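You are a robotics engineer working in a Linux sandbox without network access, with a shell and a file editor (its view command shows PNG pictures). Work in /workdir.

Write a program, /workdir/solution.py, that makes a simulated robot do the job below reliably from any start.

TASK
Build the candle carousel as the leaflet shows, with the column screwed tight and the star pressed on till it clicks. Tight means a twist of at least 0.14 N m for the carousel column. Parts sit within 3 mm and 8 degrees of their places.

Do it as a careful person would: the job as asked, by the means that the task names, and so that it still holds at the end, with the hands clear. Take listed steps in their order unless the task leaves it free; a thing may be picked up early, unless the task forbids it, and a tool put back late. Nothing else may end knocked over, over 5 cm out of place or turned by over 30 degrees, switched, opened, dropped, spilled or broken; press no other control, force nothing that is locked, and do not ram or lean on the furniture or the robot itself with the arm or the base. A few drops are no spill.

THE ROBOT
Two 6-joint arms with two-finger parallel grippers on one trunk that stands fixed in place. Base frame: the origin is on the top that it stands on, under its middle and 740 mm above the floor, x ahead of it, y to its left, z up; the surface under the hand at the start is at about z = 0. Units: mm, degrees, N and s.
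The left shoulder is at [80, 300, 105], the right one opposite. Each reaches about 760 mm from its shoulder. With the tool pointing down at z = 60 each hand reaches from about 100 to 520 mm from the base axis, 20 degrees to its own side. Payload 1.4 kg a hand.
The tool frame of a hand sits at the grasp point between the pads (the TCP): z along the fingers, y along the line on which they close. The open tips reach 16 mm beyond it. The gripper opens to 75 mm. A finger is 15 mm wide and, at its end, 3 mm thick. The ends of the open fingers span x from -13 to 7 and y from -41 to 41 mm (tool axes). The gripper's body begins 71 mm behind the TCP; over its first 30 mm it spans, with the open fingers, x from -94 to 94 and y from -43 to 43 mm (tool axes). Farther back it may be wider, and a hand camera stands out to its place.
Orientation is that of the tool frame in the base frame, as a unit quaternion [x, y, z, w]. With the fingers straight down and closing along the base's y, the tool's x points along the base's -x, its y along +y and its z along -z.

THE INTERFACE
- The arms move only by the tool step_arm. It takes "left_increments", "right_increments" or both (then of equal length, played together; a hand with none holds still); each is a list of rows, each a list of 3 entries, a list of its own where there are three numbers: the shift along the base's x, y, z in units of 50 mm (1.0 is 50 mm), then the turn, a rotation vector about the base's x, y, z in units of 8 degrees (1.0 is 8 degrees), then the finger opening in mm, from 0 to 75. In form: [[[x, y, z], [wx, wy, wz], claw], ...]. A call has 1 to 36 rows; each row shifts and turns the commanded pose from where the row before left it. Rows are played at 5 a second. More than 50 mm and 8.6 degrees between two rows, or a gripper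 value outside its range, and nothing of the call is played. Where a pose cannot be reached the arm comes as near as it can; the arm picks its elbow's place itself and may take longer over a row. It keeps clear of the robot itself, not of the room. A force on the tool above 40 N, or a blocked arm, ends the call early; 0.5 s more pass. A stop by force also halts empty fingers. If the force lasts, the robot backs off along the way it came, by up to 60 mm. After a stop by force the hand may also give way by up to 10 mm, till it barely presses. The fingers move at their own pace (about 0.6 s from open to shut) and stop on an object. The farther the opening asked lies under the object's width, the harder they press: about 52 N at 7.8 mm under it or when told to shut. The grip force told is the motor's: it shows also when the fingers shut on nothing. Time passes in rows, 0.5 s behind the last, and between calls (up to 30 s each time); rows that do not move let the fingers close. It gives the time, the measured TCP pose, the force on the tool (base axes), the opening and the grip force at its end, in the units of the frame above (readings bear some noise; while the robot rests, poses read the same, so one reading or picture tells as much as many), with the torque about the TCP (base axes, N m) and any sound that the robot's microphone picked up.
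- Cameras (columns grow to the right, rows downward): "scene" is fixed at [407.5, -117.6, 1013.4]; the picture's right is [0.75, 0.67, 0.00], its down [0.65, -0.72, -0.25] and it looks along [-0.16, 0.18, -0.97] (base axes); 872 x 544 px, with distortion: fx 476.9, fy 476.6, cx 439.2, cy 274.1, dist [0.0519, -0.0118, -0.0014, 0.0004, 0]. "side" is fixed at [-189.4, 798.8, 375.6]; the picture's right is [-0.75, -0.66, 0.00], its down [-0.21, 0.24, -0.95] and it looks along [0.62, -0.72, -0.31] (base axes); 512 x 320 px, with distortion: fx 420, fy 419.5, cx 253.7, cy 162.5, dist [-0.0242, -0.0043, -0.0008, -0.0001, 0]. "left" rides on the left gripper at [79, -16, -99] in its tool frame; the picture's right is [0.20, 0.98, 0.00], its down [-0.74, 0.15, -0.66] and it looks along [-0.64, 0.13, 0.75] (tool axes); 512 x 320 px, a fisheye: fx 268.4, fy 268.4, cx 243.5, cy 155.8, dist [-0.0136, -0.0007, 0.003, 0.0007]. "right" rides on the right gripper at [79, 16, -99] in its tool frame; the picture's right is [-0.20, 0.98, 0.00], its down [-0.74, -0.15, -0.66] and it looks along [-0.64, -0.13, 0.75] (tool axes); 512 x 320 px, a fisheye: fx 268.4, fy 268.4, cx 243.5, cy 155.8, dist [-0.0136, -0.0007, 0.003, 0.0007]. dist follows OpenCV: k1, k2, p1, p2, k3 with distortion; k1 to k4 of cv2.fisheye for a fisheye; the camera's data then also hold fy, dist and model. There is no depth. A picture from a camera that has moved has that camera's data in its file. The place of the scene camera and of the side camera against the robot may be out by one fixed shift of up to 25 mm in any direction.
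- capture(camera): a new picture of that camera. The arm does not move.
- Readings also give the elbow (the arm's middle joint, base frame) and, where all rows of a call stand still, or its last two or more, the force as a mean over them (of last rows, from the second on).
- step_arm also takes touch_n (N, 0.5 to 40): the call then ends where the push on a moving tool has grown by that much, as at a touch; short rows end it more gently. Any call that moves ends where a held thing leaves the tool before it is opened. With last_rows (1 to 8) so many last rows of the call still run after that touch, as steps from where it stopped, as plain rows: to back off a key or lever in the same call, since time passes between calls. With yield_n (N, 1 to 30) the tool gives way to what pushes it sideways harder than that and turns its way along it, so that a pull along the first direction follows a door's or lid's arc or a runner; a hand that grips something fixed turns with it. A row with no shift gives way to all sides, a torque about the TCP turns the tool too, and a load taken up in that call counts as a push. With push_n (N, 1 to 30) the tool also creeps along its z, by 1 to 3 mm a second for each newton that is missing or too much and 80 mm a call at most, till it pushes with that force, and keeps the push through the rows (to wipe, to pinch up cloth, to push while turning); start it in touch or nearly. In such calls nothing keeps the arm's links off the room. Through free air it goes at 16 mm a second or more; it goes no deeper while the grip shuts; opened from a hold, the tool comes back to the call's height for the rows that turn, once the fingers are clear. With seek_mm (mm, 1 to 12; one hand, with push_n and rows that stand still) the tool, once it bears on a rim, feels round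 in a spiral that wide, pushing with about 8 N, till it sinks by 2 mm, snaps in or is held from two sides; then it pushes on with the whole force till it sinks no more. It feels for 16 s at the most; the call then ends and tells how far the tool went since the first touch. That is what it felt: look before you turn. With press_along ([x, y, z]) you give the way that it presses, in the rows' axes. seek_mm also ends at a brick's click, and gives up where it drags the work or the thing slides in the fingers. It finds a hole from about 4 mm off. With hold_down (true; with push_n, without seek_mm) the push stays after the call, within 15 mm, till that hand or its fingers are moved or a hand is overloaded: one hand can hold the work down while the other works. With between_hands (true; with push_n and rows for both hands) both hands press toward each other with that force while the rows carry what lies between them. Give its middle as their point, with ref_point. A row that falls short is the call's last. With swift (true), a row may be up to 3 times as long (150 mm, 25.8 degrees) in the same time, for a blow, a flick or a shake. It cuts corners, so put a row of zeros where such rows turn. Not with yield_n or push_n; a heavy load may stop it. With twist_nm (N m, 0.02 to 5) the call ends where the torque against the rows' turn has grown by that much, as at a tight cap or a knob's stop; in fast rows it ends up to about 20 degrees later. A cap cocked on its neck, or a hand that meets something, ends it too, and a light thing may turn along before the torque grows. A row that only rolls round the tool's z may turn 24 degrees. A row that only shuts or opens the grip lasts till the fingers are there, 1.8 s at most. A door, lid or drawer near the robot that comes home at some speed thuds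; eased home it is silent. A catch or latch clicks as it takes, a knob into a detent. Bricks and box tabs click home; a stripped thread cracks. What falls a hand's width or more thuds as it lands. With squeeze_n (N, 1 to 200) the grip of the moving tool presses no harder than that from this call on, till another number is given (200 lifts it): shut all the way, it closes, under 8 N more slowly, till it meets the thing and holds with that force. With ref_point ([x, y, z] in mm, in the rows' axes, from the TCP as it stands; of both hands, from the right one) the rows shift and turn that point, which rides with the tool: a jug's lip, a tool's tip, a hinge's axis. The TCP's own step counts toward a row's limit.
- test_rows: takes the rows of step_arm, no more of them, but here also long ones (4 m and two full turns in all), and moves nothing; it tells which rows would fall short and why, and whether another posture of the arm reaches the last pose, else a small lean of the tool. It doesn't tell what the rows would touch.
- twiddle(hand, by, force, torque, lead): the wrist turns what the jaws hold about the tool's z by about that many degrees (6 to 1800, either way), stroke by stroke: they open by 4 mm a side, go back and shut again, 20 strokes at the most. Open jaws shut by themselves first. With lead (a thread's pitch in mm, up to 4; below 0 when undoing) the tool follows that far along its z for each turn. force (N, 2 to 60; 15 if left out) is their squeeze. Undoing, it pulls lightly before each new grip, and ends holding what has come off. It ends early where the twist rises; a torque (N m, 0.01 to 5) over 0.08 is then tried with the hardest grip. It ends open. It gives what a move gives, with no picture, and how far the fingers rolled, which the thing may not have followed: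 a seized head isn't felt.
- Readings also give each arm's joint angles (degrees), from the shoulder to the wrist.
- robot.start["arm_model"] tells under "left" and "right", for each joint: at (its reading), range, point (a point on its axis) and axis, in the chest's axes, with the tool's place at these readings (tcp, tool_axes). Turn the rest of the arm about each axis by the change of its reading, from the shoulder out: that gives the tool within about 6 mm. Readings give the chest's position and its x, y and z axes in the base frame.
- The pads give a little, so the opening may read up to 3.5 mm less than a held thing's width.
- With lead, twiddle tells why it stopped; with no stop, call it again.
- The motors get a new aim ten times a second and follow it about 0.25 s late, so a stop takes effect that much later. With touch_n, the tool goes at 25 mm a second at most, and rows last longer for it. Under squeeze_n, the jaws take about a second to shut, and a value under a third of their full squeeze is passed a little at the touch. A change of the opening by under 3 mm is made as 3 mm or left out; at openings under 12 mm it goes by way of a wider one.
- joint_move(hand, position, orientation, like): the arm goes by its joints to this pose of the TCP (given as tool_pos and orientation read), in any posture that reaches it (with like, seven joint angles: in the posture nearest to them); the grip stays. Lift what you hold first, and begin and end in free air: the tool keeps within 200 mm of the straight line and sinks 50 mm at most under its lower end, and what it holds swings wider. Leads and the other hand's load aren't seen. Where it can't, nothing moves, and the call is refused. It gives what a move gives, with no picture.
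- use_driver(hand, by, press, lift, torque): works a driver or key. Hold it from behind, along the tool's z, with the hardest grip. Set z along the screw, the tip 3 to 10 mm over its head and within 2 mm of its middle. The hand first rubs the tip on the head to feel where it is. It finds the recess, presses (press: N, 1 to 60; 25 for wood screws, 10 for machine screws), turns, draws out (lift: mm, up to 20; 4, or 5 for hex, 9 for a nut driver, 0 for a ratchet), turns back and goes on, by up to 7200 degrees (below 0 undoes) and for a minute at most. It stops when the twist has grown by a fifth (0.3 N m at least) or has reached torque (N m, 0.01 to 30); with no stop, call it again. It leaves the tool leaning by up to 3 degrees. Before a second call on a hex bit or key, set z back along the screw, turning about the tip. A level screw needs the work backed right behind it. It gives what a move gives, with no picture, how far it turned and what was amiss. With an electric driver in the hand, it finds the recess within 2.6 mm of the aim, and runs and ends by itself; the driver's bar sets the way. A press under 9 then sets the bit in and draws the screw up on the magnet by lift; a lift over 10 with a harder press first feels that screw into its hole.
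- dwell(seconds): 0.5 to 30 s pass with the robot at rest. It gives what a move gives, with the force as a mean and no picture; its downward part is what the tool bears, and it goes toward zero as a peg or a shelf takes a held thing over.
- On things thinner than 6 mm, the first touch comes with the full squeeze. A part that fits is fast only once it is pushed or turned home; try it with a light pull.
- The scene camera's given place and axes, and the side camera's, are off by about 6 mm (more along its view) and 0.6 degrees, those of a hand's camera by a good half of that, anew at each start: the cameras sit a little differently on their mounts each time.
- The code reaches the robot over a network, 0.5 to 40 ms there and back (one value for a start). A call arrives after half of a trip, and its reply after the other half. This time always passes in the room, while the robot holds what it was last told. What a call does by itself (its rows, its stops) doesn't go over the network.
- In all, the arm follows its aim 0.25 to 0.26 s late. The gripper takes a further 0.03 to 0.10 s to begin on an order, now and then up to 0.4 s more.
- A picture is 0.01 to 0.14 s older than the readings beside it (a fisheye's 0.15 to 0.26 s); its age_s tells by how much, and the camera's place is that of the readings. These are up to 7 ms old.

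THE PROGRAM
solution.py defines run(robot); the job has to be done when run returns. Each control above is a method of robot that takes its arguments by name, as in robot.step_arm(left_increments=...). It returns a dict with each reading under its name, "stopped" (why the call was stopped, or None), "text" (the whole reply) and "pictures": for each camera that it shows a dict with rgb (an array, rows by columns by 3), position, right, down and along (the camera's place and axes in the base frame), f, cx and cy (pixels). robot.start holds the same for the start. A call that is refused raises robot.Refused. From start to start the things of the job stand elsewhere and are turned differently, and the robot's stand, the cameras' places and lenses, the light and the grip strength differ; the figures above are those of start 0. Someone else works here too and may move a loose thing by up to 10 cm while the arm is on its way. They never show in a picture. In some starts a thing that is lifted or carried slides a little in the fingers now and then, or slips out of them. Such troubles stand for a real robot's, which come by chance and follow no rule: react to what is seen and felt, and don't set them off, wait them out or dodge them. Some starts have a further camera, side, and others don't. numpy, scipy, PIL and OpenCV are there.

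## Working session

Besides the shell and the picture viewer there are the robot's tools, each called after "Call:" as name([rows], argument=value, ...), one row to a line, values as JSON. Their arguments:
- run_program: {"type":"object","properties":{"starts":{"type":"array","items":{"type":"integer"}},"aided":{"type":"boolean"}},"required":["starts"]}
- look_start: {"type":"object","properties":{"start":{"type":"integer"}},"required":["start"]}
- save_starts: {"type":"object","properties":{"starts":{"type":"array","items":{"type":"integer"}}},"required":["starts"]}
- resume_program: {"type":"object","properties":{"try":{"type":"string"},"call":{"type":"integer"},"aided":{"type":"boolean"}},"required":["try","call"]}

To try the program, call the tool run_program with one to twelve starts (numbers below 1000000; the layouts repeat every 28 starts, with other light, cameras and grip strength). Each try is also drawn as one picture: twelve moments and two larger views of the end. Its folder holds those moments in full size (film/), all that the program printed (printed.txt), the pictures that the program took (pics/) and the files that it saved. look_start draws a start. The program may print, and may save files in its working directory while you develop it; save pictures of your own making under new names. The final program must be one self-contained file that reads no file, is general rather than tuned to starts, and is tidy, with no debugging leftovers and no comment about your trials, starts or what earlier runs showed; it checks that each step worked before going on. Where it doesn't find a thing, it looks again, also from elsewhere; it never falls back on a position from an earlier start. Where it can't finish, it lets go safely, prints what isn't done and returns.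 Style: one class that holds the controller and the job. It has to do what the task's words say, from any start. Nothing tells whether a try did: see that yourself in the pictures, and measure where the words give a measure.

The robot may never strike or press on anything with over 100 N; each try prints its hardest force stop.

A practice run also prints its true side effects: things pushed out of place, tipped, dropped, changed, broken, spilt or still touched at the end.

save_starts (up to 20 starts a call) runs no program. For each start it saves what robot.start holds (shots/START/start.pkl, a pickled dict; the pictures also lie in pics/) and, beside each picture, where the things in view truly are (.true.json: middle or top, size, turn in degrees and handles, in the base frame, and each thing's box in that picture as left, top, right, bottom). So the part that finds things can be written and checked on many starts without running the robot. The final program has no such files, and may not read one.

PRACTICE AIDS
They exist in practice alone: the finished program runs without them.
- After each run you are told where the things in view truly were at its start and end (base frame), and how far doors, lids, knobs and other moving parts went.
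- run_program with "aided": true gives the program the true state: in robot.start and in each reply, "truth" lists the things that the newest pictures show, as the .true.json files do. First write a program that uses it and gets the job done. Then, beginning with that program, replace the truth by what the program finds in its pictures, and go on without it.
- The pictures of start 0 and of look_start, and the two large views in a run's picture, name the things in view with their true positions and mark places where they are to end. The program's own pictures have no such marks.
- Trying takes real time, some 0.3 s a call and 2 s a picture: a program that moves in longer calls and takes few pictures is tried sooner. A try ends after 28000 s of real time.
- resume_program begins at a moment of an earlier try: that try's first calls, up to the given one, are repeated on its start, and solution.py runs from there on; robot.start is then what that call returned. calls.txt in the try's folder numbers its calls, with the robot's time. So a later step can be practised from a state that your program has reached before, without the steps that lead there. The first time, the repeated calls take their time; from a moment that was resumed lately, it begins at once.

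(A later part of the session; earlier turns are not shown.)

```bash
cd /workdir; cat src/e_*.py
```

```text
    # ------------------------------------------------------------ finding things

    def calibrate_eye(self, hand):
        """Finds how a camera sits on its hand from the edges of the fingers."""
        for opening in (28, 75):
            self.grip(hand, opening)
            view = self.view(hand.eye)
            shifts = grid(*[np.arange(-10, 10.1, 1.0)] * 3, [0], [0], [0])
            ratings = self.scan(view, hand, self.pose(hand), shifts) - 2e-4 * norm(shifts) ** 2
            start = np.zeros(len(self.covariance))
            start[hand.eye.slots[:3]] = -shifts[ratings.argmax(), :3] @ self.pose(hand)[:3, :3]
            fit = self.refine([view], [hand], start, 3.0, 8)
            if fit.scores[hand.name] > 0.3:
                self.accept(fit)

    def beyond_mat(self, points):
        """How far points lie outside the mat's outline."""
        return (abs(carry(inv(self.pose(self.mat)), points)[..., :2]) - (400, 150)).max(-1)

    def leeway(self, thing):
        """How freely a thing can be raised and tilted where it is: most on the mat's edge."""
        T, body = self.pose(thing), thing.kind.body
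        if thing.parent:
            return np.array([1, 2, 2])
        if thing in (self.mat, self.leaflet):
            return np.array([0.02, 0.02, 0.02])
        beyond = self.beyond_mat(carry(T, body.skin))
        if beyond.min() < 6 and beyond.max() > -6 and self.beyond_mat(carry(T, body.middle)) > -14:
            return np.array([3, 14, 14])
        return np.array([0.3, 0.5, 0.5] if T[2, 2] > 0.9 else [1, 5, 5])

    def lay(self, thing, T, doubt=8):
        """Takes a thing as lying free, somewhere about a pose."""
        self.attach(thing, None, T)
        self.loosen(thing, (doubt, doubt, *self.leeway(thing), 12), carry(T, thing.kind.body.middle), afresh=True)

    def look(self, hands, *wanted):
        """Looks at some things and finds them again if they have shifted; fails if one isn't there."""
        views = [self.view(hand.eye) for hand in hands]
        for thing in self.observe(views, *wanted):
            if not self.recover(views, thing):
                thing.lost = True
                raise RuntimeError(f"the {thing.name} is not where it was")

    def recover(self, views, thing, doubt=12):
        """Looks for a thing close to its believed pose: slid in the fingers, turned on its seat or shifted."""
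        covariance = self.covariance.copy()
        if thing.parent in self.hands:
            self.loosen(thing, (3, 0.3, 3, 1, 6, 3), PAD)
            fit = self.regain(views, thing, (6, 1, 6, 1, 12, 5), carry(inv(thing.local), PAD), self.pose(thing.parent)[:3, :3])
        elif thing.parent:
            self.loosen(thing, (1, 1, 1, 1, 1, 8))
            fit = self.regain(views, thing, (4, 4, 3, 2, 2, 12), np.zeros(3))
        else:
            self.loosen(thing, (4, 4, *self.leeway(thing) / 3, 3))
            fit = self.regain(views, thing, (doubt, doubt, *self.leeway(thing), 8), thing.kind.body.middle)
        if fit.scores[thing.name] < FAINT:
            self.covariance = covariance
            return False
        self.accept(fit)
        return True

    def unexplained(self, view, thing):
        """The pixels that no other known thing covers."""
        free, camera = view.open.astype(np.uint8), inv(self.pose(view.eye))
        for other in self.things:
            local = carry(camera @ self.pose(other), other.kind.body.skin)
            local = local[local[:, 2] > 0.3 * norm(local)]
            if len(local) and self.mat not in (thing, other) and not other.lost and not self.rides_on(other, thing):
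                cv2.fillConvexPoly(free, cv2.convexHull(project(view.picture, local).round().astype(np.int32)), 0)
        return cv2.erode(free, np.ones((5, 5))) > 0

    def probes(self, thing, rest):
        """Points just inside a resting thing and what rides on it, and just round it: colour, points and weight."""
        dice, body = np.random.default_rng(0), thing.kind.body
        count, riders = int(np.clip(body.radius, 40, 200)), [other for other in self.things if self.rides_on(other, thing)]
        skin = carry(rest, body.skin)
        walls, halo = ConvexHull(skin[:, :2]).equations, dice.choice(skin, count)
        gaps = dice.uniform(3, 3 + body.radius / 4, (count, 1))
        halo[:, :2] *= ((gaps - walls[:, 2]) / np.maximum(halo[:, :2] @ walls[:, :2].T, 1e-6)).min(1, keepdims=True)
        probes = [(thing.kind.paint, halo, -0.5)]
        for rider in riders:
            body = rider.kind.body
            points = dice.choice(body.skin, count)
            points += unit(body.middle - points) * dice.uniform(1, 1 + body.radius / 8, (count, 1))
            probes.append((rider.kind.paint, carry(rest @ inv(self.pose(thing)) @ self.pose(rider), points), 1 / len(riders)))
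        return probes

    def patches(self, view, thing):
        """The poses on the table at which a thing fills its colour best, with ratings."""
        kind, camera, free = thing.kind, inv(self.pose(view.eye)), self.unexplained(view, thing)
        colours = {name: np.where(free, paint, 0.4) for name, paint in paints(view.picture["rgb"]).items()}
        coloured = cv2.dilate(colours[kind.paint], np.ones((5, 5))) > 0.45
        step, turns = max(kind.body.radius / 25, 3), np.arange(0, 360, 15 if kind.period == 15 else 7.5)
        spots = grid(np.arange(100, 680, step), np.arange(-680, 681, step), [0])
        spots[:, 2] = 7.5 if thing is self.mat else 8 * (self.beyond_mat(spots) < 0)
        if thing is self.leaflet:
            spots, turns = spots[self.beyond_mat(spots) > 50], turns[abs(turns - 270) < 50]
        elif thing is not self.mat and view.eye is not self.scene:
            spots = spots[norm(carry(camera, spots)) < 560]
        found = []
        for tilt in kind.rests:
            rest = turn(tilt, (1, 0, 0)) @ frame(-kind.body.middle)
            rest[2, 3] -= carry(rest, kind.body.skin)[:, 2].min()
            middles, probes = carry(camera, spots + carry(rest, kind.body.middle)), self.probes(thing, rest)
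            likely = spots[(sample(coloured, project(view.picture, middles), False) | (kind.body.radius > 200)) & (middles[:, 2] > 0)]
            poses, ratings = [], []
            for T in turn(turns[turns < (360 if tilt else kind.period)]):
                rating = -0.15 * (tilt != kind.rests[0])
                for paint, points, weight in probes:
                    local = likely[:, None] @ camera[:3, :3].T + carry(camera @ T, points)
                    rating += weight * sample(colours[paint], project(view.picture, local.astype(np.float32)), 0.4).mean(1)
                poses.append(frame(likely) @ T @ rest)
                ratings.append(rating)
            poses, ratings = np.concatenate(poses), np.concatenate(ratings)
            marks = carry(poses, kind.body.middle + np.diag((0, 0, 20))[1:]).reshape(-1, 6)
            found += [(ratings[i], poses[i]) for i in peaks(ratings, marks, 30, max(3 * step, 18)) if ratings[i] > 0.2]
        return found

    def sightings(self, view, thing):
        """The few patches of a thing's colour whose edges look most like it."""
        screens, reach = self.screens(view, np.zeros(len(self.covariance))), max(thing.kind.body.radius / 15, 3)
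        changes = np.random.default_rng(0).normal(size=(4000, 6)) * (reach, reach, 1, 3, 3, 4)
        return sorted(self.patches(view, thing), key=lambda patch: -patch[0] - 1.5 * self.scan(
            view, thing, patch[1], changes, carry(patch[1], thing.kind.body.middle), screens).max())[:5]

    def hunt(self, view, thing):
        """Searches a picture for a thing anywhere on the table; tells whether it is there."""
        before, finds = (thing.parent, thing.local, self.covariance.copy()), []
        last = carry(self.pose(thing), thing.kind.body.middle)
        for rating, T in self.sightings(view, thing):
            self.lay(thing, T, 40)
            reach = max(thing.kind.body.radius / 15, 3)
            fit = self.regain([view], thing, (reach, reach, *self.leeway(thing), 5), thing.kind.body.middle)
            score = fit.scores[thing.name] + 0.12 * (norm(carry(T, thing.kind.body.middle) - last) < 25)
            if score > (CLEAR if view.eye is self.scene else 0.57) and fit.counts[thing.name] > min(thing.kind.body.radius, 70):
                finds.append((rating + 1.5 * score, T, fit))
        thing.parent, thing.local, self.covariance = before
        sure, T, fit = max(finds, key=lambda find: find[0], default=(0, None, None))
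        if sure < 1.4:
            return False
        self.lay(thing, T, 40)
        self.accept(fit)
        thing.lost = False
        return True

    def shadow(self, picture, hand, q):
        """How far each pixel of the scene picture lies from an arm at some angles."""
        centres, radii = self.balls(hand, q)
        local, free = carry(inv(self.pose(self.scene)), centres), np.ones(picture["rgb"].shape[:2], np.uint8)
        for pixel, radius in zip(project(picture, local), (radii + 10) * picture["f"] / local[:, 2]):
            cv2.circle(free, pixel.round().astype(int).tolist(), int(radius), 0, -1)
        return np.minimum(cv2.distanceTransform(free, cv2.DIST_L2, 3), 25)

    def overview(self):
        """The scene camera's view, merged from pictures with the arms folded out of its way."""
        picture = dict(self.robot.start["pictures"]["scene"])
        table = project(picture, carry(inv(self.pose(self.scene)), grid(range(120, 560, 20), range(-540, 541, 20), [10])))
        free = np.zeros(picture["rgb"].shape[:2], np.float32)
        for _ in range(3):
            for hand in self.hands:
                folds = [self.folded(hand, outward) + lean * np.array([0, 1, 0, -1, 0, 0])
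                         for outward, lean in ((15, 0), (-25, 0), (55, 0), (60, 30), (100, 30))]
                self.travel(hand, max(folds, key=lambda q: sample(np.maximum(free, self.shadow(picture, hand, q)), table, 0).sum()))
            rgb = self.robot.capture(camera="scene")["pictures"]["scene"]["rgb"]
            now = np.minimum(*[self.shadow(picture, hand, hand.q) for hand in self.hands])
            share = cv2.GaussianBlur(np.float32((now > free) | (free == 0)), (0, 0), 2)[..., None]
            picture["rgb"], free = np.uint8(picture["rgb"] * (1 - share) + rgb * share), np.maximum(free, now)
            if sample(free, table, 25).min() > 10:
                break
        view = self.view(self.scene, picture)
        view.open = free > 0
        return view

    def glance(self, hand, target):
        """Turns a hand's camera toward a point, staying above all that may stand on the table."""
        bearing = angle(hand.arm.axes[0], np.array([1.0, 0, 0]), target - hand.arm.points[0])
        self.stand_off(hand, np.array([np.clip(bearing, -70, 70), -25, 100, 86, 90, 0]))

    def haunts(self, thing):
        """Places to look for a thing: where it was, where the scene camera sees its like, and all over."""
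        last = carry(self.pose(thing), thing.kind.body.middle)
        for _ in range(2 * (last[2] > -100)):
            yield carry(self.pose(thing), thing.kind.body.middle)
        view = self.overview()
        if self.hunt(view, thing):
            thing.lost = True
            yield from [carry(self.pose(thing), thing.kind.body.middle)] * 2
        yield from [carry(T, thing.kind.body.middle) for _, T in self.sightings(view, thing)][:3]
        yield from sorted(grid((200, 400), range(-480, 481, 160), [20]), key=lambda place: norm(place - last))

    def find(self, thing, high=False):
        """Gets a good look at a thing with a free hand's camera, wherever it has gone."""
        for attempt, target in enumerate(self.haunts(thing)):
            hand = min((hand for hand in self.hands if not hand.held),
                       key=lambda hand: abs(norm(target - hand.arm.points[0]) - 300 - 150 * (attempt % 2)))
            self.park(self.other(hand))
            if high or not self.watch(hand, target, (230, 180, 290, 360), (45, 57, 33, 22), without=[thing]):
                self.glance(hand, target)
            views, fixed = [self.view(hand.eye)], thing.parent or not thing.kind.hold
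            amiss = self.observe(views, thing if fixed else self.mat)
            if fixed and (not amiss or self.recover(views, thing, 25)):
                thing.lost = False
                return
            if thing.parent and attempt == 0:
                self.find(thing.parent)
            elif self.hunt(views[0], thing):
                return
        raise RuntimeError(f"the {thing.name} can't be found")

    def calibrate_arm(self, hand):
        """Learns an arm's errors by looking at the dish from several sides."""
        self.park(self.other(hand))
        for distance, elevation, bearing in ((300, 45, 0), (230, 55, 60), (210, 25, -30), (210, 30, 30)):
            centre = self.pose(self.dish)[:3, 3]
            sight = rot(UP * (bearing + 90)) @ (centre - hand.arm.points[0])
            if self.watch(hand, centre, (distance, distance + 40), (elevation, elevation - 12), sight, without=[self.dish]):
                views = [self.view(hand.eye)]
                if self.observe(views, self.dish) and not self.recover(views, self.dish):
                    self.find(self.dish)

    def survey(self):
        """Raises the arms, finds everything on the table and ties the cameras and the arms to it."""
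        for hand in self.hands:
            self.follow(hand, hand.q + np.outer(np.linspace(0.25, 1, 4), (0, -18, 0, 0, 0, 0)))
            self.park(hand)
            self.calibrate_eye(hand)
        view = self.overview()
        for thing in self.things:
            if thing.parent is None:
                self.hunt(view, thing)
        for thing in (self.mat, self.dish):
            if thing.lost:
                self.find(thing, high=True)
        for hand in self.hands:
            self.park(self.other(hand))
            self.glance(hand, self.pose(self.dish)[:3, 3])
            views = [self.view(hand.eye)]
            if self.recover(views, self.dish, 22):
                self.observe(views, self.dish)
        if self.leaflet.lost:
            with suppress(RuntimeError):
                self.find(self.leaflet, high=True)
        self.find(self.column, high=True)
        for hand in self.hands:
            self.calibrate_arm(hand)
        for thing in self.things:
            if thing.lost and thing is not self.leaflet:
                self.find(thing)
```

```bash
cd /workdir; sed -n 1,260p src/f_*.py
```

```text
    # ------------------------------------------------------------ planning

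    def grip_costs(self, hand, part, poses, around, lift, mask):
        """The cost of each grip (where the mask is set) on a part at each pose, with the way to and from it."""
        tools = poses[:, None] @ grips(part.kind)[mask]
        rows = np.stack([tools, tools @ frame(-45 * UP), frame(lift * UP) @ tools], 2)
        costs = np.full((len(poses),) + mask.shape, np.inf)
        costs[:, mask] = self.strain(hand, rows.reshape(-1, 3, 4, 4), around, part.kind.width + 18, low=True).reshape(len(poses), -1)
        return self.varied(costs)

    @staticmethod
    def pair(part, taking, giving):
        """The cheapest grip that serves both for taking a part and for giving it, the part's symmetry allowed."""
        fold = part.kind.period // 15
        alike = giving.min(0).reshape(len(taking), -1, fold).min(1)
        total = taking + np.tile(alike, 24 // fold)
        return total.min(), np.unravel_index(total.argmin(), total.shape)

    def plan(self, part, seat):
        """Chooses a hand and a grip that bring a part to its seat, or else to a stop from where one can."""
        fit = fitting(part.kind)
        here, seats = self.pose(part)[None], self.pose(seat.host) @ seat.poses
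        plans, ends, loose = [], [], not self.entered(part, seat)
        for hand in self.hands:
            around = self.surroundings(hand, [part], self.folded(self.other(hand)))
            taking = self.grip_costs(hand, part, here, around, 30 * loose, fit)[0]
            giving = self.grip_costs(hand, part, seats, around, seat.above * loose, fit) + seat.tilt_costs[:, None]
            cost, grip = self.pair(part, taking, giving)
            plans.append((cost, hand, grip, None))
            ends.append((hand, around, taking, giving))
        if loose and min(plan[0] for plan in plans) > 7:
            stops = self.stops(part)
            onward = np.full(len(stops), np.inf)
            for hand, around, _, giving in ends:
                fold = part.kind.period // 15
                useful = np.tile(np.isfinite(giving.min(0)).reshape(len(fit), -1, fold).any(1), 24 // fold) & fit
                if useful.any():
                    costs = self.grip_costs(hand, part, stops, around, 30, useful)
                    onward = np.minimum(onward, [self.pair(part, taking, giving)[0] for taking in costs])
            best = np.argsort(onward)[:min(np.isfinite(onward).sum(), 30)]
            for (hand, around, taking, _), index in product(ends, best):
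                if np.isfinite(taking).any():
                    fold = part.kind.period // 15
                    useful = np.tile(np.isfinite(taking).reshape(len(fit), -1, fold).any(1), 24 // fold) & fit
                    cost, grip = self.pair(part, taking, self.grip_costs(hand, part, stops[index][None], around, 30, useful))
                    plans.append((onward[index] + cost / 3 + 3, hand, grip, stops[index]))
        cost, hand, grip, stop = min(plans, key=lambda plan: plan[0])
        if not np.isfinite(cost):
            raise RuntimeError(f"no grip brings the {part.name} to its place")
        return hand, grips(part.kind)[grip], stop

    def stops(self, part):
        """Free places on the mat where a part can be put down, upright or lying as it does."""
        body, mat = part.kind.body, self.pose(self.mat)
        dice = np.random.default_rng(1)
        tilts = dice.choice([0] + [part.kind.rests[0]] * 3, 600)
        poses = turn(dice.uniform(0, 360, 600)) @ turn(tilts, (1, 0, 0)) @ frame(-body.middle)
        poses[:, :3, 3] += carry(mat, dice.uniform((-390, -140, 8), (390, 140, 8), (600, 3)))
        poses[:, 2, 3] += mat[2, 3] + 8 - carry(poses, body.skin)[..., 2].min(1)
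        skins = carry(poses, body.skin[::5])
        free = self.surroundings(self.left, [part]).tree.query(skins, distance_upper_bound=40)[0].min(1) > 25
        free &= (abs(carry(inv(mat), skins)[..., :2]) < (385, 135)).all((1, 2))
        free &= norm(poses[:, :2, 3] - self.pose(self.dish)[:2, 3]) > 110
        return poses[free][:70]

    def turned_to_suit(self, hand, poses, lift):
        """Of the poses in which the held part may be put down, the one that suits the arm best."""
        part = hand.held
        poses = (poses[:, None] @ turn(np.arange(0, 360, part.kind.period))).reshape(-1, 4, 4)
        tools = poses @ inv(part.local)
        rows = np.stack([tools, tools @ frame(-40 * UP), frame(lift * UP) @ tools], 1)
        around = self.surroundings(hand, other_at=self.folded(self.other(hand)))
        costs = self.strain(hand, rows, around, part.kind.width + 16, low=True)
        return poses[costs.argmin()] if np.isfinite(costs.min()) else None

    # ------------------------------------------------------------ handling

    def pick(self, hand, part, grip):
        """Takes a part, looking at it on the way in."""
        self.park(self.other(hand))
        self.grip(hand, part.kind.width + 18)
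        self.travel(hand, self.angles(hand, self.pose(part) @ grip @ frame(-45 * UP)))
        views = [self.view(hand.eye)]
        self.recover(views, part, 4)
        if self.observe(views, part) and not self.recover(views, part):
            part.lost = True
            raise RuntimeError(f"the {part.name} is not where it was")
        tools = self.pose(part) @ grip @ frame(-np.outer((4, 25), UP))
        if np.isinf(self.strain(hand, tools[None], self.surroundings(hand, [part]), hand.opening, low=True)[0]):
            raise RuntimeError(f"the {part.name} needs another grip")
        self.slide(hand, self.pose(part) @ grip @ frame(-16 * UP))
        self.look([hand], part)
        self.slide(hand, self.pose(part) @ grip @ frame(-3 * UP), 4)
        self.home_in(hand, part, grip)
        self.grip(hand, 0, squeeze_n=20)
        self.take_over(hand, part)

    def lift(self, hand):
        self.slide(hand, frame(30 * UP) @ self.pose(hand), 5)
        self.check_hold(hand)
        self.look([hand], hand.held)

    def home_in(self, hand, part, grip):
        """Trims the open hand into a grip."""
        weights = np.diag(1 / np.array([1.3, 1.3, 1.1, 2, 2, 2]))
        for _ in range(3):
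            self.trim(hand, self.angles(hand, self.pose(part) @ grip), PAD, weights)
            self.look([hand], part)
            if norm(carry(self.pose(hand), PAD) - carry(self.pose(part) @ grip, PAD)) < 2.2:
                return

    def take_over(self, hand, part):
        """Takes a part as held: the pads have drawn its axis into their middle plane."""
        if not self.between_pads(hand, part):
            raise RuntimeError(f"the {hand.name} has missed the {part.name}")
        hand.held = part
        self.attach(part, hand, self.pose(part))
        axis, origin = part.local[:3, 2], part.local[:3, 3]
        middle = origin + axis * ((PAD - origin) @ axis)
        part.local = frame(middle * (1, 0, 1), swing(axis, unit(axis * (1, 0, 1)))) @ frame(-middle) @ part.local
        self.loosen(part, (1, 0.3, 1, 0.7, 2, 2), PAD, afresh=True)

    @staticmethod
    def between_pads(hand, part):
        return -4.5 < hand.gap - part.kind.width < 1.3

    def check_hold(self, hand):
        if not self.between_pads(hand, hand.held):
            raise RuntimeError(f"the {hand.held.name} has slipped from the {hand.name}")

    def release(self, hand, host=None):
        """Opens the fingers and draws them back."""
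        part, hand.held = hand.held, None
        self.attach(part, host, self.pose(part))
        self.grip(hand, part.kind.width + 16)
        self.slide(hand, self.pose(hand) @ frame(-40 * UP), 6)

    def put_down(self, hand, stops):
        """Sets the held part down on the mat, at the best of some places."""
        part, stop = hand.held, self.turned_to_suit(hand, stops, 30)
        if stop is None:
            raise RuntimeError(f"no place to put the {part.name} down")
        self.travel(hand, self.angles(hand, frame(30 * UP) @ stop @ inv(part.local)))
        self.look([hand], part)
        self.check_hold(hand)
        self.slide(hand, frame(7 * UP) @ stop @ inv(part.local))
        self.slide(hand, frame(-3 * UP) @ stop @ inv(part.local), 2.5, free=False)
        self.release(hand)
        self.lay(part, self.pose(part))
        self.look([hand], part)

    def place_of(self, part, seat):
        """The pose on a seat that is nearest to a part's."""
        T = self.pose(part)
        places = [unspun(part.kind, place, T) for place in self.pose(seat.host) @ seat.poses]
        return min(places, key=lambda place: norm(place[:3, 3] - T[:3, 3]) - 30 * place[:3, 0] @ T[:3, 0])

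    def aim_of(self, hand, seat, height):
        """The hand's pose that has its part so high over the seat."""
        return self.place_of(hand.held, seat) @ frame(height * UP) @ inv(hand.held.local)

    def offset(self, part, seat):
        """Where a part's foot is against its seat."""
        return (inv(self.place_of(part, seat)) @ self.pose(part))[:3, 3]

    def entered(self, part, seat):
        offset = self.offset(part, seat)
        return offset[2] < seat.entry - 2.5 and norm(offset[:2]) < (2.5 if offset[2] > seat.entry - 5 else 5)

    def line_up(self, hand, seat):
        """Trims the hand till the shoulder alone would lower its part into the seat's mouth.

        After each miss it aims a little to another side.
        """
        part, ahead = hand.held, unit((self.pose(hand) - self.pose(hand.eye))[:2, 3])
        aside = frame((*DITHER[part.misses % len(DITHER)] @ [ahead, ahead[::-1] * (-1, 1)], 0))
        for _ in range(14):
            self.loosen(part, (0.3, 0.1, 0.3, 0.15, 0.4, 0.3), PAD)
            self.look(self.hands, seat.host, part)
            self.check_hold(hand)
            goal = self.angles(hand, aside @ self.aim_of(hand, seat, seat.entry - 0.5))
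            mouth = carry(part.local, seat.mouth * UP)
            arc = jacobian(hand.arm, goal, carry(forward(hand.arm, goal)[0], mouth))[:3, 1]
            goal[1] += 7 / arc[2]
            weights = np.eye(6)
            weights[:2, 2] = -arc[:2] / arc[2]
            weights /= np.array([0.75, 0.75, 2.5, 1.4, 1.4, 2.5])[:, None]
            if not self.trim(hand, goal, mouth, weights, 10):
                return arc[2]
        raise RuntimeError(f"the {part.name} does not come into line")

    def come_over(self, hand, seat):
        """Brings the held part over its seat, and the other hand's camera to the side of it."""
        part = hand.held
        lift, back = grid((20, 0, 45), (70, 45, 20, 0)).T
        for near in (False, True):
            pose = self.turned_to_suit(hand, self.pose(seat.host) @ seat.poses, seat.above)
            if pose is None:
                raise RuntimeError(f"the {part.name} sits badly in the {hand.name}")
            chosen, tool = inv(self.pose(seat.host)) @ pose, pose @ inv(part.local)
            if not near:
                tools = frame(np.outer(seat.above + lift, UP)) @ tool @ frame(-np.outer(back, UP))
                costs = self.strain(hand, tools[:, None], self.surroundings(hand), load=self.load(hand), wish=30)
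                self.travel(hand, self.angles(hand, tools[np.argmin(costs - back / 40)]))
                self.check_hold(hand)
                self.look([hand], part)
        self.stand_by(hand, seat, pose)
        self.travel(hand, self.angles(hand, frame(seat.above * UP) @ self.pose(seat.host) @ chosen @ inv(part.local)))

    def stand_by(self, hand, seat, pose):
        """Lets the other hand watch the seat, across the working hand's line of sight."""
        other, tool = self.other(hand), pose @ inv(hand.held.local)
        way = np.vstack([self.angles(hand, frame(np.outer((seat.above, 0), UP)) @ tool), hand.q])
        target = carry(pose, (max(seat.entry - 20, seat.entry / 2) + seat.mouth) * UP)
        sight = target - (frame(seat.entry * UP) @ tool @ hand.eye.local)[:3, 3]
        self.watch(other, target, (220, 260, 300), (18, 30, 8, 42), sight, way, [seat.host])
        self.jostle()
        self.look(self.hands, self.dish, seat.host)

    def insert(self, hand, seat):
        """Lowers the held part into the mouth of its seat."""
        part = hand.held
        for _ in range(5):
            rate = self.line_up(hand, seat)
            drop = self.offset(part, seat)[2] - seat.entry + 3
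            path = list(hand.q + np.outer(np.linspace(0.25, 1, 4), (0, -drop / rate, 0, 0, 0, 0)))
            deeper = [self.angles(hand, self.aim_of(hand, seat, seat.entry - depth)) for depth in (3, 5, 7, 9)]
            self.follow(hand, path + [path[-1] + q - deeper[0] for q in deeper[1:]], free=False)
            self.press(hand, carry(part.local, seat.mouth * UP), (3, 5, 8), lambda: self.offset(part, seat)[2] < seat.entry - 4)
            self.jostle(part)
            self.look(self.hands, seat.host, part)
            if self.entered(part, seat):
                return
            part.misses += 1
            self.slide(hand, self.aim_of(hand, seat, seat.entry + 9), 4, free=False)
        raise RuntimeError(f"the {part.name} does not go in")

    def jostle(self, part=None):
        """After a touch, a part may have given in the fingers, and the carousel and its loose parts have shifted."""
        if part:
            self.loosen(part, (0.7, 0.2, 0.7, 0.5, 1.5, 1), PAD)
        self.loosen(self.dish, (0.8, 0.8, 0.05, 0.15, 0.15, 0.7))
        for thing in self.things:
            if self.rides_on(thing.parent, self.column):
                self.loosen(thing, (0.2, 0.2, 0.1, 1, 1, 2))

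    def lower(self, hand, seat):
        """Guides a part that has entered down to its seat. A bell takes the yoke round to its proper place."""
        part, before = hand.held, np.inf
        turning = self.yoke if seat.host is self.yoke else part
        for _ in range(9):
            height, T = self.offset(part, seat)[2], self.pose(turning)
            twist = angle(T[:3, 2], T[:3, 0], self.place_of(turning, turning.seat)[:3, 0])
            aim = self.aim_of(hand, seat, height - 25 if height > 32 else -3)
            if turning is not part:
                aim = T @ turn(twist) @ inv(T) @ aim
            if np.isfinite(before) and (height < 1.5 or before - 0.5 < height < 6) and abs(twist) < 2:
                return
            self.slide(hand, aim, 4, free=False)
            self.jostle(part)
```

```bash
cd /workdir; sed -n 260,500p src/f_*.py
```

```text
            self.jostle(part)
            self.look(self.hands, seat.host, part)
            self.check_hold(hand)
            before = height

    def fetch(self, part, seat):
        """Gets a part into a hand that can bring it to its seat."""
        for _ in range(4):
            hand, grip, stop = self.plan(part, seat)
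            loose = not self.entered(part, seat)
            self.pick(hand, part, grip)
            if loose:
                self.lift(hand)
            if stop is None:
                return hand
            self.put_down(hand, stop[None])
        raise RuntimeError(f"the {part.name} can't be brought to its place")

    # ------------------------------------------------------------ screwing and pressing

    def circle(self, hand, column, by, down=0.0, **options):
        """Takes the hand round the column's axis, bearing down a little."""
        T, t = self.pose(column), np.linspace(0, 1, int(abs(by) / 5) + 3)[1:]
        tools = frame(-np.outer(np.minimum(4 * t, 1) * down, UP)) @ T @ turn(by * t) @ inv(T) @ self.pose(hand)
        return self.follow(hand, self.angles(hand, tools), **options)

    def sweep(self, hand, column):
        """How far the hand can go round the column, to the left and to the right."""
        T, turns = self.pose(column), np.arange(-120, 121, 5)
        tools = T @ turn(turns) @ inv(T) @ self.pose(hand)
        costs = self.strain(hand, tools[:, None], self.surroundings(hand, [column]), 45)
        blocked = np.r_[-125, turns[costs > 3.5], 125]
        return blocked[blocked > 0].min() - 5, blocked[blocked < 0].max() + 5

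    def regrip(self, hand, column, grip, squeeze):
        """Lets the column go, goes back round it and takes it anew; returns the turn that is then free."""
        self.grip(hand, column.kind.width + 18)
        self.loosen(column, (0.2, 0.2, 0.5, 0.2, 0.2, 0.01))
        self.loosen(self.dish, (1.5, 1.5, 0.05, 0.1, 0.1, 3))
        back, forth = self.sweep(hand, column)
        self.circle(hand, column, back - max(back - forth - 125, 0) / 2)
        self.look(self.hands, self.dish, column)
        inside_column = inv(self.pose(column)) @ self.pose(hand)
        grip = turn(angle(UP, grip[:3, 1], inside_column[:3, 1])) @ grip
        self.trim(hand, self.angles(hand, self.pose(column) @ grip), PAD, np.diag(1 / np.array([1.5, 1.5, 3, 2, 2, 2])))
        self.grip(hand, 0, squeeze_n=squeeze)
        if not self.between_pads(hand, column):
            raise RuntimeError(f"the column is not in the {hand.name}")
        return min(-self.sweep(hand, column)[1], 125)

    def screw(self, hand, column):
        """Runs the column down its stud with a light grip, then tightens it till the twist is measured."""
        grip, hand.held = inv(column.local), None
        self.attach(column, self.dish, self.pose(column))
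        for _ in range(30):
            free = self.regrip(hand, column, grip, 16)
            if column.local[2, 3] < 14.9:
                break
            self.circle(hand, column, -free, 4, free=False)
        for _ in range(6):
            self.grip(hand, 0, squeeze_n=36)
            twists = []
            for _ in range(int(free / 7)):
                self.circle(hand, column, -7, 6, free=False)
                twists.append(hand.torque[2])
                if len(twists) >= 5 and np.mean(twists[-5:]) > 0.2:
                    hand.held = column
                    self.attach(column, hand, self.pose(column))
                    self.fastened.append(column)
                    return
            free = self.regrip(hand, column, grip, 36)
        raise RuntimeError("the column does not get tight")

    def click(self, hand, star):
        """Presses the star straight down, ever harder, till it clicks."""
        self.grip(hand, 0, squeeze_n=200)
        self.press(hand, star.local[:3, 3], range(4, 37, 3), lambda: self.clicks)
        self.follow(hand, [hand.q], free=False)
        if self.clicks:
            self.fastened.append(star)

    # ------------------------------------------------------------ the job

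    def vacant(self, part, host, places):
        """The places on a host that no other thing has taken; only the part's own if it is at one."""
        def at(thing, place):
            return norm((inv(self.pose(host) @ place) @ self.pose(thing))[:2, 3]) < 8 and not thing.lost
        others = [thing for thing in self.things if thing.kind is part.kind and thing is not part and thing.parent is host]
        places = [place for place in places if not any(at(thing, place) for thing in others)]
        return [place for place in places if at(part, place)] or places

    def seat_of(self, part):
        """A part's seat as the leaflet shows it: the yoke between the cups, the vanes and the star in line with it."""
        def distance(host, place):
            return norm((self.pose(host) @ place)[:3, 3] - self.left.arm.points[0])
        if part is self.column:
            return seat_on(self.dish, frame(18 * UP), 8, tilts=(50, 54, 66))
        if part in self.candles:
            cups = self.vacant(part, self.dish, frame([(x, y, 8) for x, y in CUPS]))
            return seat_on(self.dish, max(cups, key=lambda cup: distance(self.dish, cup)), 18)
        if part in self.bells:
            return seat_on(self.yoke, self.vacant(part, self.yoke, frame([(50, 0, 6.7), (-50, 0, 6.7)])), 11.3, 11)
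        if part is self.yoke:
            bar = min(turn((0, 90)), key=lambda T: abs(
                distance(self.column, T @ frame((50, 0, 0))) - distance(self.column, T @ frame((-50, 0, 0)))))
            return part.seat if part.parent is self.column else seat_on(self.column, frame(100 * UP) @ bar, 78)
        if part.kind is KINDS["star by its faces"]:
            return seat_on(self.column, frame(68.5 * UP) @ self.yoke.seat.poses, 9.5, tilts=(35, 48, 74))
        if part is self.star:
            return seat_on(self.column, frame(72 * UP) @ self.yoke.seat.poses, 6, tilts=(-20, 80, 90))
        height = 120 if part is self.collar else 142
        return seat_on(self.column, frame(height * UP), 178 - height)

    def mount(self, part):
        """Brings a part from wherever it is onto its seat, fastens it if it has to be, and lets it go."""
        host = self.seat_of(part).host
        for thing in (self.dish, host):
            if thing.lost:
                self.find(thing)
        hand = part.parent if part.parent in self.hands else None
        if not hand:
            self.find(part)
            if part is self.star:
                part.kind = KINDS["star by its faces" if part.parent is self.column else "star"]
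                self.clicks *= part.parent is self.column
        seat = part.seat = self.seat_of(part)
        if not self.fault(part):
            return
        hand = hand or self.fetch(part, seat)
        if self.entered(part, seat):
            self.stand_by(hand, seat, self.place_of(part, seat))
        else:
            self.come_over(hand, seat)
            self.insert(hand, seat)
        self.lower(hand, seat)
        if part is self.column:
            self.screw(hand, part)
        if part.kind is KINDS["star by its faces"]:
            self.click(hand, part)
        self.release(hand, seat.host)
        if part is self.column:
            part.local = unspun(part.kind, part.local, np.eye(4))
            seat.poses[0, 2, 3] = part.local[2, 3]
        self.loosen(part, (1, 1, 1.5, 1, 1, 3 * (part.kind.period > 15) + 0.01), afresh=True)
        self.loosen(self.dish, (2, 2, 0.05, 0.1, 0.1, 4))
        self.jostle()
        self.look(self.hands, seat.host, part)

    def fault(self, part):
        """What is wrong with a part, if anything."""
        if part.lost or not part.seat or part.parent is not part.seat.host or not self.entered(part, part.seat):
            return "is not mounted"
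        if part in (self.column, self.star) and part not in self.fastened:
            return "is not fast"
        misfit = inv(self.place_of(part, part.seat)) @ self.pose(part)
        if norm(misfit[:3, 3]) > 2.6 or (abs(rotvec(misfit[:3, :3])) > (6, 6, 4.5)).any():
            return "does not sit true"
        return None

    def back_off(self, put_down):
        """Frees the hands after some trouble. A part that has slipped out may be on its seat or on the table."""
        for hand in self.hands:
            part = hand.held
            if part and not self.between_pads(hand, part):
                hand.held, part.lost = None, True
                if norm(self.offset(part, part.seat)[:2]) < 6:
                    self.attach(part, part.seat.host, self.place_of(part, part.seat))
                else:
                    self.lay(part, frame((*self.pose(part)[:2, 3], 8)))
            if not hand.held and not hand.opening:
                self.grip(hand, min(hand.gap + 16, 75))
            if hand.held and put_down and not self.entered(part, part.seat):
                self.park(self.other(hand))
                self.put_down(hand, self.stops(part))

    def complete(self, part):
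        """Works on a part till it sits as it should, or the attempts are used up."""
        self.troubles = 0
        while self.fault(part) and part.attempts < 9:
            part.attempts += 1
            try:
                if self.troubles:
                    self.back_off(self.troubles % 2 == 0)
                self.mount(part)
            except Exception as trouble:
                print(f"{part.name}: {trouble}")
                self.troubles += 1
        if self.fault(part) == "is not mounted" or any(hand.held for hand in self.hands):
            raise RuntimeError(f"the {part.name} can't be mounted")

    def inspect(self, parts):
        """Looks the carousel over from both sides."""
        for hand in self.hands:
            self.park(self.other(hand))
            if self.watch(hand, carry(self.pose(self.column), 90 * UP), (330, 380, 280), (22, 32, 12), without=parts):
                self.jostle()
                with suppress(RuntimeError):
                    self.look([hand], self.dish, *parts[::-1])

    def build(self):
        """Takes the leaflet's steps in their order, and puts right what a later step has upset."""
        self.survey()
        self.candles.sort(key=lambda candle: self.pose(candle)[1, 3])
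        begun = []
        for step in ([self.column], self.candles, [self.yoke], self.bells, [self.collar], [self.wheel], [self.star]):
            begun += step
            for part in step + begun:
                self.complete(part)
            if begun[-1] in (self.bells[-1], self.star):
                self.inspect(begun)
                for part in begun:
                    self.complete(part)

    def let_go(self, hand):
        """Leaves what a hand still holds on its seat or on the mat, and folds the arm away."""
        with suppress(Exception):
            self.back_off(True)
        with suppress(Exception):
            if hand.held:
                seat = hand.held.seat
                if not self.entered(hand.held, seat):
                    lowest = carry(self.pose(hand.held), hand.held.kind.body.skin)[:, 2].min()
                    self.slide(hand, frame((4 - lowest) * UP) @ self.pose(hand), free=False, touch_n=8)
                self.release(hand, seat.host if self.entered(hand.held, seat) else None)
        with suppress(Exception):
            self.park(hand)

    def run(self):
        try:
            self.build()
        except Exception as trouble:
            print(f"Stopped: {trouble}")
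        for hand in self.hands:
            self.let_go(hand)
        faults = [f"the {part.name} {self.fault(part)}" for part in self.things if part.kind.hold and self.fault(part)]
        print("Not done: " + ", ".join(faults) if faults else "The carousel is built.")


def run(robot):
    CarouselBuilder(robot).run()
```

```bash
cd /workdir; cat dev/plans.py; cat dev/devhooks.py; cat dev/t_all.py; cat mk.sh res.sh lg.sh ov.sh final.sh; cat dev/off.py
```

```text
exec(open('/workdir/dev/bench.py').read().split("def scene_case")[0])
def one(st):
    start=pickle.load(open(f'/workdir/shots/{st}/start.pkl','rb')); start['truth']=truth_of(st)
    s=Dev(Record(start=start,Refused=Exception)); s.f=open('/dev/null','w'); s.seed(); out=[]
    for h in s.hands: h.q=s.folded(h)
    s.candles.sort(key=lambda c:s.pose(c)[1,3])
    for p in [s.column,*s.candles,s.yoke,*s.bells,s.collar,s.wheel,s.star,s.star]:
        if p is s.star and p.parent: p.kind=KINDS['star by its faces']
        seat=p.seat=s.seat_of(p); t=p.name[:3]+':'
        try:
            for _ in range(4):
                h,g,stop=s.plan(p,seat); t+=f"{h.side[0]}{round(np.degrees(np.arccos(-g[2,2]))*np.sign(-g[2,0]))}"+('>' if stop is not None else '')
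                if stop is None: break
                s.attach(p,None,stop)
            if s.cost>7: t+=f'({s.cost:.0f})'
        except RuntimeError as e: t+='FAIL'
        s.attach(p,seat.host,s.pose(seat.host)@seat.poses[0])
        if p is s.column: p.local=frame(14.3*UP)
        out.append(t)
    return f'{st} '+' '.join(out)
import inspect
src=open('/workdir/src/f_job.py').read(); i=src.index('    def plan('); j=src.index('    def stops(')
exec('class X:\n'+src[i:j].replace('        if not np.isfinite(cost):','        self.cost=cost\n        if not np.isfinite(cost):')); CarouselBuilder.plan=X.plan
if __name__=='__main__':
    from multiprocessing import Pool
    with Pool(2) as p:
        for r in p.imap(one,[int(a) for a in sys.argv[1:]] or range(28)): print(r,flush=True)

# ================= development only =================
import os, pickle, time, traceback, sys
np.set_printoptions(precision=2, suppress=True, linewidth=200)
TRUE = {'carousel dish':'dish','carousel column':'column','chime bell':'bell','carousel collar':'collar','bell yoke':'yoke','vane wheel':'wheel','top star':'star','short red candle':'candle','candle rack':'rack','blue prep board':'mat','carousel leaflet':'leaflet'}
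class Spy:
    def __init__(s, robot, dev): s.r=robot; s.start=robot.start; s.dev=dev; s.Refused=robot.Refused; s.n=0; s.truth=robot.start.get('truth'); s.time=0
    def __getattr__(s, name):
        f=getattr(s.r,name)
        def call(**kw):
            rep=f(**kw); s.n+=1; s.last=rep; s.time=rep.get('time',s.time)
            if rep.get('truth'): s.truth=rep['truth']
            if name!='capture':
                odd=[l for l in rep['text'].split('\n') if l and not l.startswith(('time','left_','right_','chest','truth')) and 'allow a turn' not in l]
                if odd or rep['stopped']: s.dev.log('  reply',[l.replace('; the commanded pose is now the measured one','') for l in odd] or rep['stopped'])
            return rep
        return call
class Dev(CarouselBuilder):
    def __init__(s, robot):
        s.f=open('log.txt','w'); s.depth=0; s.shots=0; os.makedirs('ov',exist_ok=True); s.views=None
        super().__init__(Spy(robot,s))
    def log(s,*a):
        print(f'{s.robot.n:4d} {time.process_time():5.0f}',' '*s.depth,*a,file=s.f,flush=True)
    def true(s,*names):
        return [(t['name'].split()[-1],t['centre'],t['yaw'],t['tilt']) for t in s.robot.truth or [] if TRUE.get(t['name']) in names]
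    def seed(s, noise=0):
        used=[]
        for t in sorted(s.robot.start['truth'],key=lambda t:t['name']!='blue prep board'):
            if t['name'] not in TRUE or TRUE[t['name']]=='candle': continue
            k=TRUE[t['name']]; R=rot([0,0,t['yaw']])
            if k=='star' or t['tilt']>60: R=R@rot([t['tilt'],0,0])
            T=frame(np.array(t['centre'])-R[:,2]*t['size'][2]/2,R)
            th=[x for x in s.things if x.kind is KINDS[k] and x.lost][0]; th.lost=False; s.lay(th,T)
    def view(s,eye,picture=None):
        v=super().view(eye,picture); v.n=s.robot.n; return v
    def refine(s,views,nodes,*a,**k):
        fit=super().refine(views,nodes,*a,**k); fit.views=views; fit.nodes=nodes; s.fits.append(fit) if hasattr(s,'fits') else None; return fit
    def draw(s,views,tag=''):
        for v in views:
            z=2; im=cv2.resize(v.picture['rgb'][:,:,::-1],None,fx=z,fy=z,interpolation=cv2.INTER_CUBIC); cam=s.pose(v.eye); sc=s.screens(v,np.zeros(len(s.covariance)))
            for n in s.things+([v.eye.parent] if tag=='f' else []):
                P,_=s.edges(v,cam,n,s.pose(n),sc,4)
                for u in project(v.picture,carry(inv(cam),P)): cv2.circle(im,tuple(np.round(((u+.5)*z-.5)*8).astype(int).tolist()),6,(255,0,255) if n.parent not in s.hands else (0,255,0),-1,cv2.LINE_AA,3)
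            cv2.imwrite(f'ov/{v.n:04d}{v.eye.name[0]}.jpg',im if v.eye.name=='scene' else im[::-1,::-1],[1,85])
    def calibrate_eye(s,hand):
        s.fits=[]; super().calibrate_eye(hand); s.draw(s.fits[-1].views,'f')
        s.log('eye',hand.side,np.array([f.scores[hand.name] for f in s.fits]),hand.eye.local[:3,3]-MOUNTS[hand.side][:3,3])
    def trim(s,hand,goal,point,weights,tries=8):
        e=lambda: weights@jacobian(hand.arm,hand.q,carry(forward(hand.arm,hand.q)[0],point))@(goal-hand.q)
        e0=e(); n=s.robot.n; r=super().trim(hand,goal,point,weights,tries); s.log('trim',e0.round(1),'->',e().round(1) if r else '',s.robot.n-n); return r
    def tell(s,part):
        seat=part.seat; M=inv(s.place_of(part,seat))@s.pose(part); s.log('offset',M[:3,3].round(1),'rot',rotvec(M[:3,:3]).round(1),'F',part.parent.force if part.parent in s.hands else '',s.true(part.name.split()[0])[:2] if part.kind is not KINDS['candle'] else '')
    def snap(s,op,views,*things):
        if not hasattr(s.robot.r,'capture'): return
        os.makedirs('st',exist_ok=True); k=0
        while os.path.exists(name:=f"st/{s.robot.n:04d}_{k}_{op}_{things[-1].name.replace(' ','')}.pkl"): k+=1
        s.dump(name,dict(op=op,views=[(v.eye,v.picture,None if v.open.all() else v.open) for v in views],things=things,truth=s.robot.truth))
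    def hunt(s,view,thing):
        s.snap('hunt',[view],thing); s.fits=[]; r=super().hunt(view,thing); s.draw([view])
        s.log('hunt',thing.name,view.eye.name,r,np.array([f.scores[thing.name] for f in s.fits]).reshape(-1,3).max(1),s.where(thing)); return r
    def where(s,thing):
        T=s.pose(thing); c=carry(T,thing.kind.body.middle); tr=s.true(thing.name.split()[0])
        return f'{c.round()} yaw {np.degrees(np.arctan2(T[1,0],T[0,0])):.0f} tilt {np.degrees(np.arccos(T[2,2])):.0f}'+(f' TRUE {min(tr,key=lambda t:norm(c-t[1]))[1:]}' if tr else '')
    def recover(s,views,thing,doubt=12):
        s.snap('recover',views,thing); s.fits=[]; T=s.pose(thing); r=super().recover(views,thing,doubt); s.draw(views); M=inv(T)@s.pose(thing)
        s.log('recover',thing.name,r,np.array([f.scores[thing.name] for f in s.fits]),int(s.fits[0].counts[thing.name]),'moved',M[:3,3].round(1),rotvec(M[:3,:3]).round(1)); return r
    def observe(s,views,*wanted):
        s.snap('observe',views,*wanted); s.fits=[]; r=super().observe(views,*wanted); f=s.fits[0]; s.draw(views)
        s.log('look',' '.join(f"{n}:{f.scores[n]:.2f}/{int(f.counts[n])}" for n in f.scores if f.counts[n] and (n in [w.name for w in wanted] or f.scores[n]<.4)),f'sur {f.surprise:.0f}',*(['AMISS']+[t.name for t in r] if r else []))
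        if wanted[-1].seat and s.offset(wanted[-1],wanted[-1].seat)[:2].__abs__().max()<15 and wanted[-1].parent is not None and len(wanted)>1: s.tell(wanted[-1])
        return r
    def complete(s,part):
        if s.fault(part): s.checkpoint(part.name.replace(' ','')+f'_{part.attempts}')
        return super().complete(part)
    def plan(s,part,seat):
        h,g,stop=super().plan(part,seat); s.log('plan',part.name,h.side,'tilt',round(np.degrees(np.arccos(-g[2,2]))*np.sign(-g[2,0])),'stop',None if stop is None else (stop[:3,3].round(),stop[:3,2].round(1))); return h,g,stop
    def take_over(s,hand,part):
        try: super().take_over(hand,part)
        finally: s.log('grip',part.name,'gap',hand.gap,'pad in part',carry(inv(part.local),PAD).round(1))
def traced(name):
    f=getattr(Dev,name)
    def g(s,*a,**k):
        s.log('>',name,*[x.name for x in a if hasattr(x,'name')]); s.depth+=1
        try: return f(s,*a,**k)
        except Exception as e:
            if not getattr(e,'told',0): s.log('!!',repr(e),'' if isinstance(e,RuntimeError) else traceback.format_exc()[-900:]); e.told=1
            raise
        finally: s.depth-=1
    setattr(Dev,name,g)
for n in 'pick put_down come_over insert lower release calibrate_arm screw click mount find overview back_off lift inspect survey'.split():
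    if hasattr(Dev,n): traced(n)
def logged_follow(s,hand,path,extra=0.0,free=True,**k):
    q0=hand.q.copy(); fr=hand.lag.copy()
    try: return CarouselBuilder.follow(s,hand,path,extra,free,**k)
    finally:
        if getattr(s,'moves',None) is None: s.moves=open('moves.txt','w')
        print(s.robot.n,hand.side[0],len(path),'want',np.array(path[-1])-q0,'miss',hand.q-path[-1],'b',fr[:,0]+fr[:,1]*hand.loads,'f',fr[:,2],'ex',np.max(extra),file=s.moves,flush=True)
Dev.follow=logged_follow
def checkpoint(s,tag,**kw):
    if not hasattr(s.robot.r,'capture'): return
    s.dump(f'state_{tag}.pkl',kw); s.log('CHECKPOINT',tag,'call',s.robot.n)
def dump(s,name,kw):
    names={id(v):k for k,v in KINDS.items()}
    class P(pickle.Pickler):
        def persistent_id(self,o): return names.get(id(o))
    with open(name,'wb') as f: P(f).dump(({k:v for k,v in s.__dict__.items() if k not in('robot','f','moves','fits','views','survey','checkpoint')},kw,s.robot.n))
def restore(robot,path):
    class U(pickle.Unpickler):
        def persistent_load(self,k): return KINDS[k]
    s=Dev.__new__(Dev); d,kw,n=U(open(path,'rb')).load(); s.__dict__.update(dict(clicks=0,troubles=0,dice=np.random.default_rng(0)),**d); [t.__dict__.setdefault('misses',0) for t in s.things]; s.f=open('log.txt','w'); os.makedirs('ov',exist_ok=True); s.robot=Spy(robot,s); s.robot.n=n; s.depth=0
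    return s,kw
Dev.checkpoint=checkpoint; Dev.dump=dump
def logged_route(s,hand,goal):
    r=CarouselBuilder.route(s,hand,goal)
    if r is None: s.log('ROUTE',hand.q.round(),goal.round(),s.clearance(hand,np.array([hand.q,goal]),s.surroundings(hand),load=s.load(hand)),s.pose(hand)[:3,3].round(),s.pose(s.other(hand))[:3,3].round())
    return r
Dev.route=logged_route
def run(robot):
    s=Dev(robot); s.run()
    s.log('END',[(t.name,s.fault(t)) for t in s.things if t.kind.hold and s.fault(t)])
#!/bin/bash
cd /workdir; cat src/[a-f]_*.py dev/devhooks.py dev/$1.py > solution.py; python -m py_compile solution.py
#!/bin/bash
# res.sh RUN STAGE : build a solution that resumes at that checkpoint
cd /workdir; sed "s/RUN/$1/; s/STAGE/$2/g" dev/t_res.py > dev/t_tmp.py; ./mk.sh t_tmp; grep "CHECKPOINT $2 " runs/$1/log.txt
#!/bin/bash
# lg.sh RUN : brief log
cd /workdir; grep -v -e ' trim ' -e ' look ' -e ' > ' -e '^    ' runs/$1*/log.txt | sed 's/\.0\([] ,]\)/\1/g; s/  */ /g' | cut -c1-${2:-150}
#!/bin/bash
# ov.sh run scale cols n1 n2 ...
cd /workdir; python - "$@" <<'P'
import sys,glob; sys.path.insert(0,'dev')
from sheet import *
r=glob.glob('runs/'+sys.argv[1]+'*')[0]; fs=[f for n in sys.argv[4:] for f in sorted(glob.glob(f'{r}/ov/{int(n):04d}*.jpg'))]
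sheet([cv2.imread(f) for f in fs],'tmp/a.png',int(sys.argv[3]),float(sys.argv[2]),[f[-9:-4] for f in fs])
P
#!/bin/bash
cd /workdir; cat src/[a-f]_*.py > solution.py; python -m py_compile solution.py
import os; os.environ["OPENBLAS_NUM_THREADS"]="1"
import sys,json,os,glob; sys.path.insert(0,'/workdir')
exec(''.join(open(f).read() for f in sorted(glob.glob('/workdir/src/[a-f]_*.py')))+open('/workdir/dev/devhooks.py').read())
os.chdir('/workdir/tmp')
class Rb: start={}; Refused=Exception
def load(run,tag):
    s,kw=restore(Rb(),glob.glob(f'/workdir/runs/{run}*')[0]+f'/state_{tag}.pkl'); s.f=sys.stdout; return s
def snap(path):
    s,kw=restore(Rb(),path); s.f=sys.stdout; s.robot.truth=kw['truth']; views=[]
    for eye,pic,op in kw['views']:
        v=s.view(eye,pic); views.append(v)
        if op is not None: v.open=op
    return s,views,kw['things']
def snaps(run,pat='*'): return sorted(glob.glob(f'/workdir/runs/{run}*/st/{pat}*'))
```

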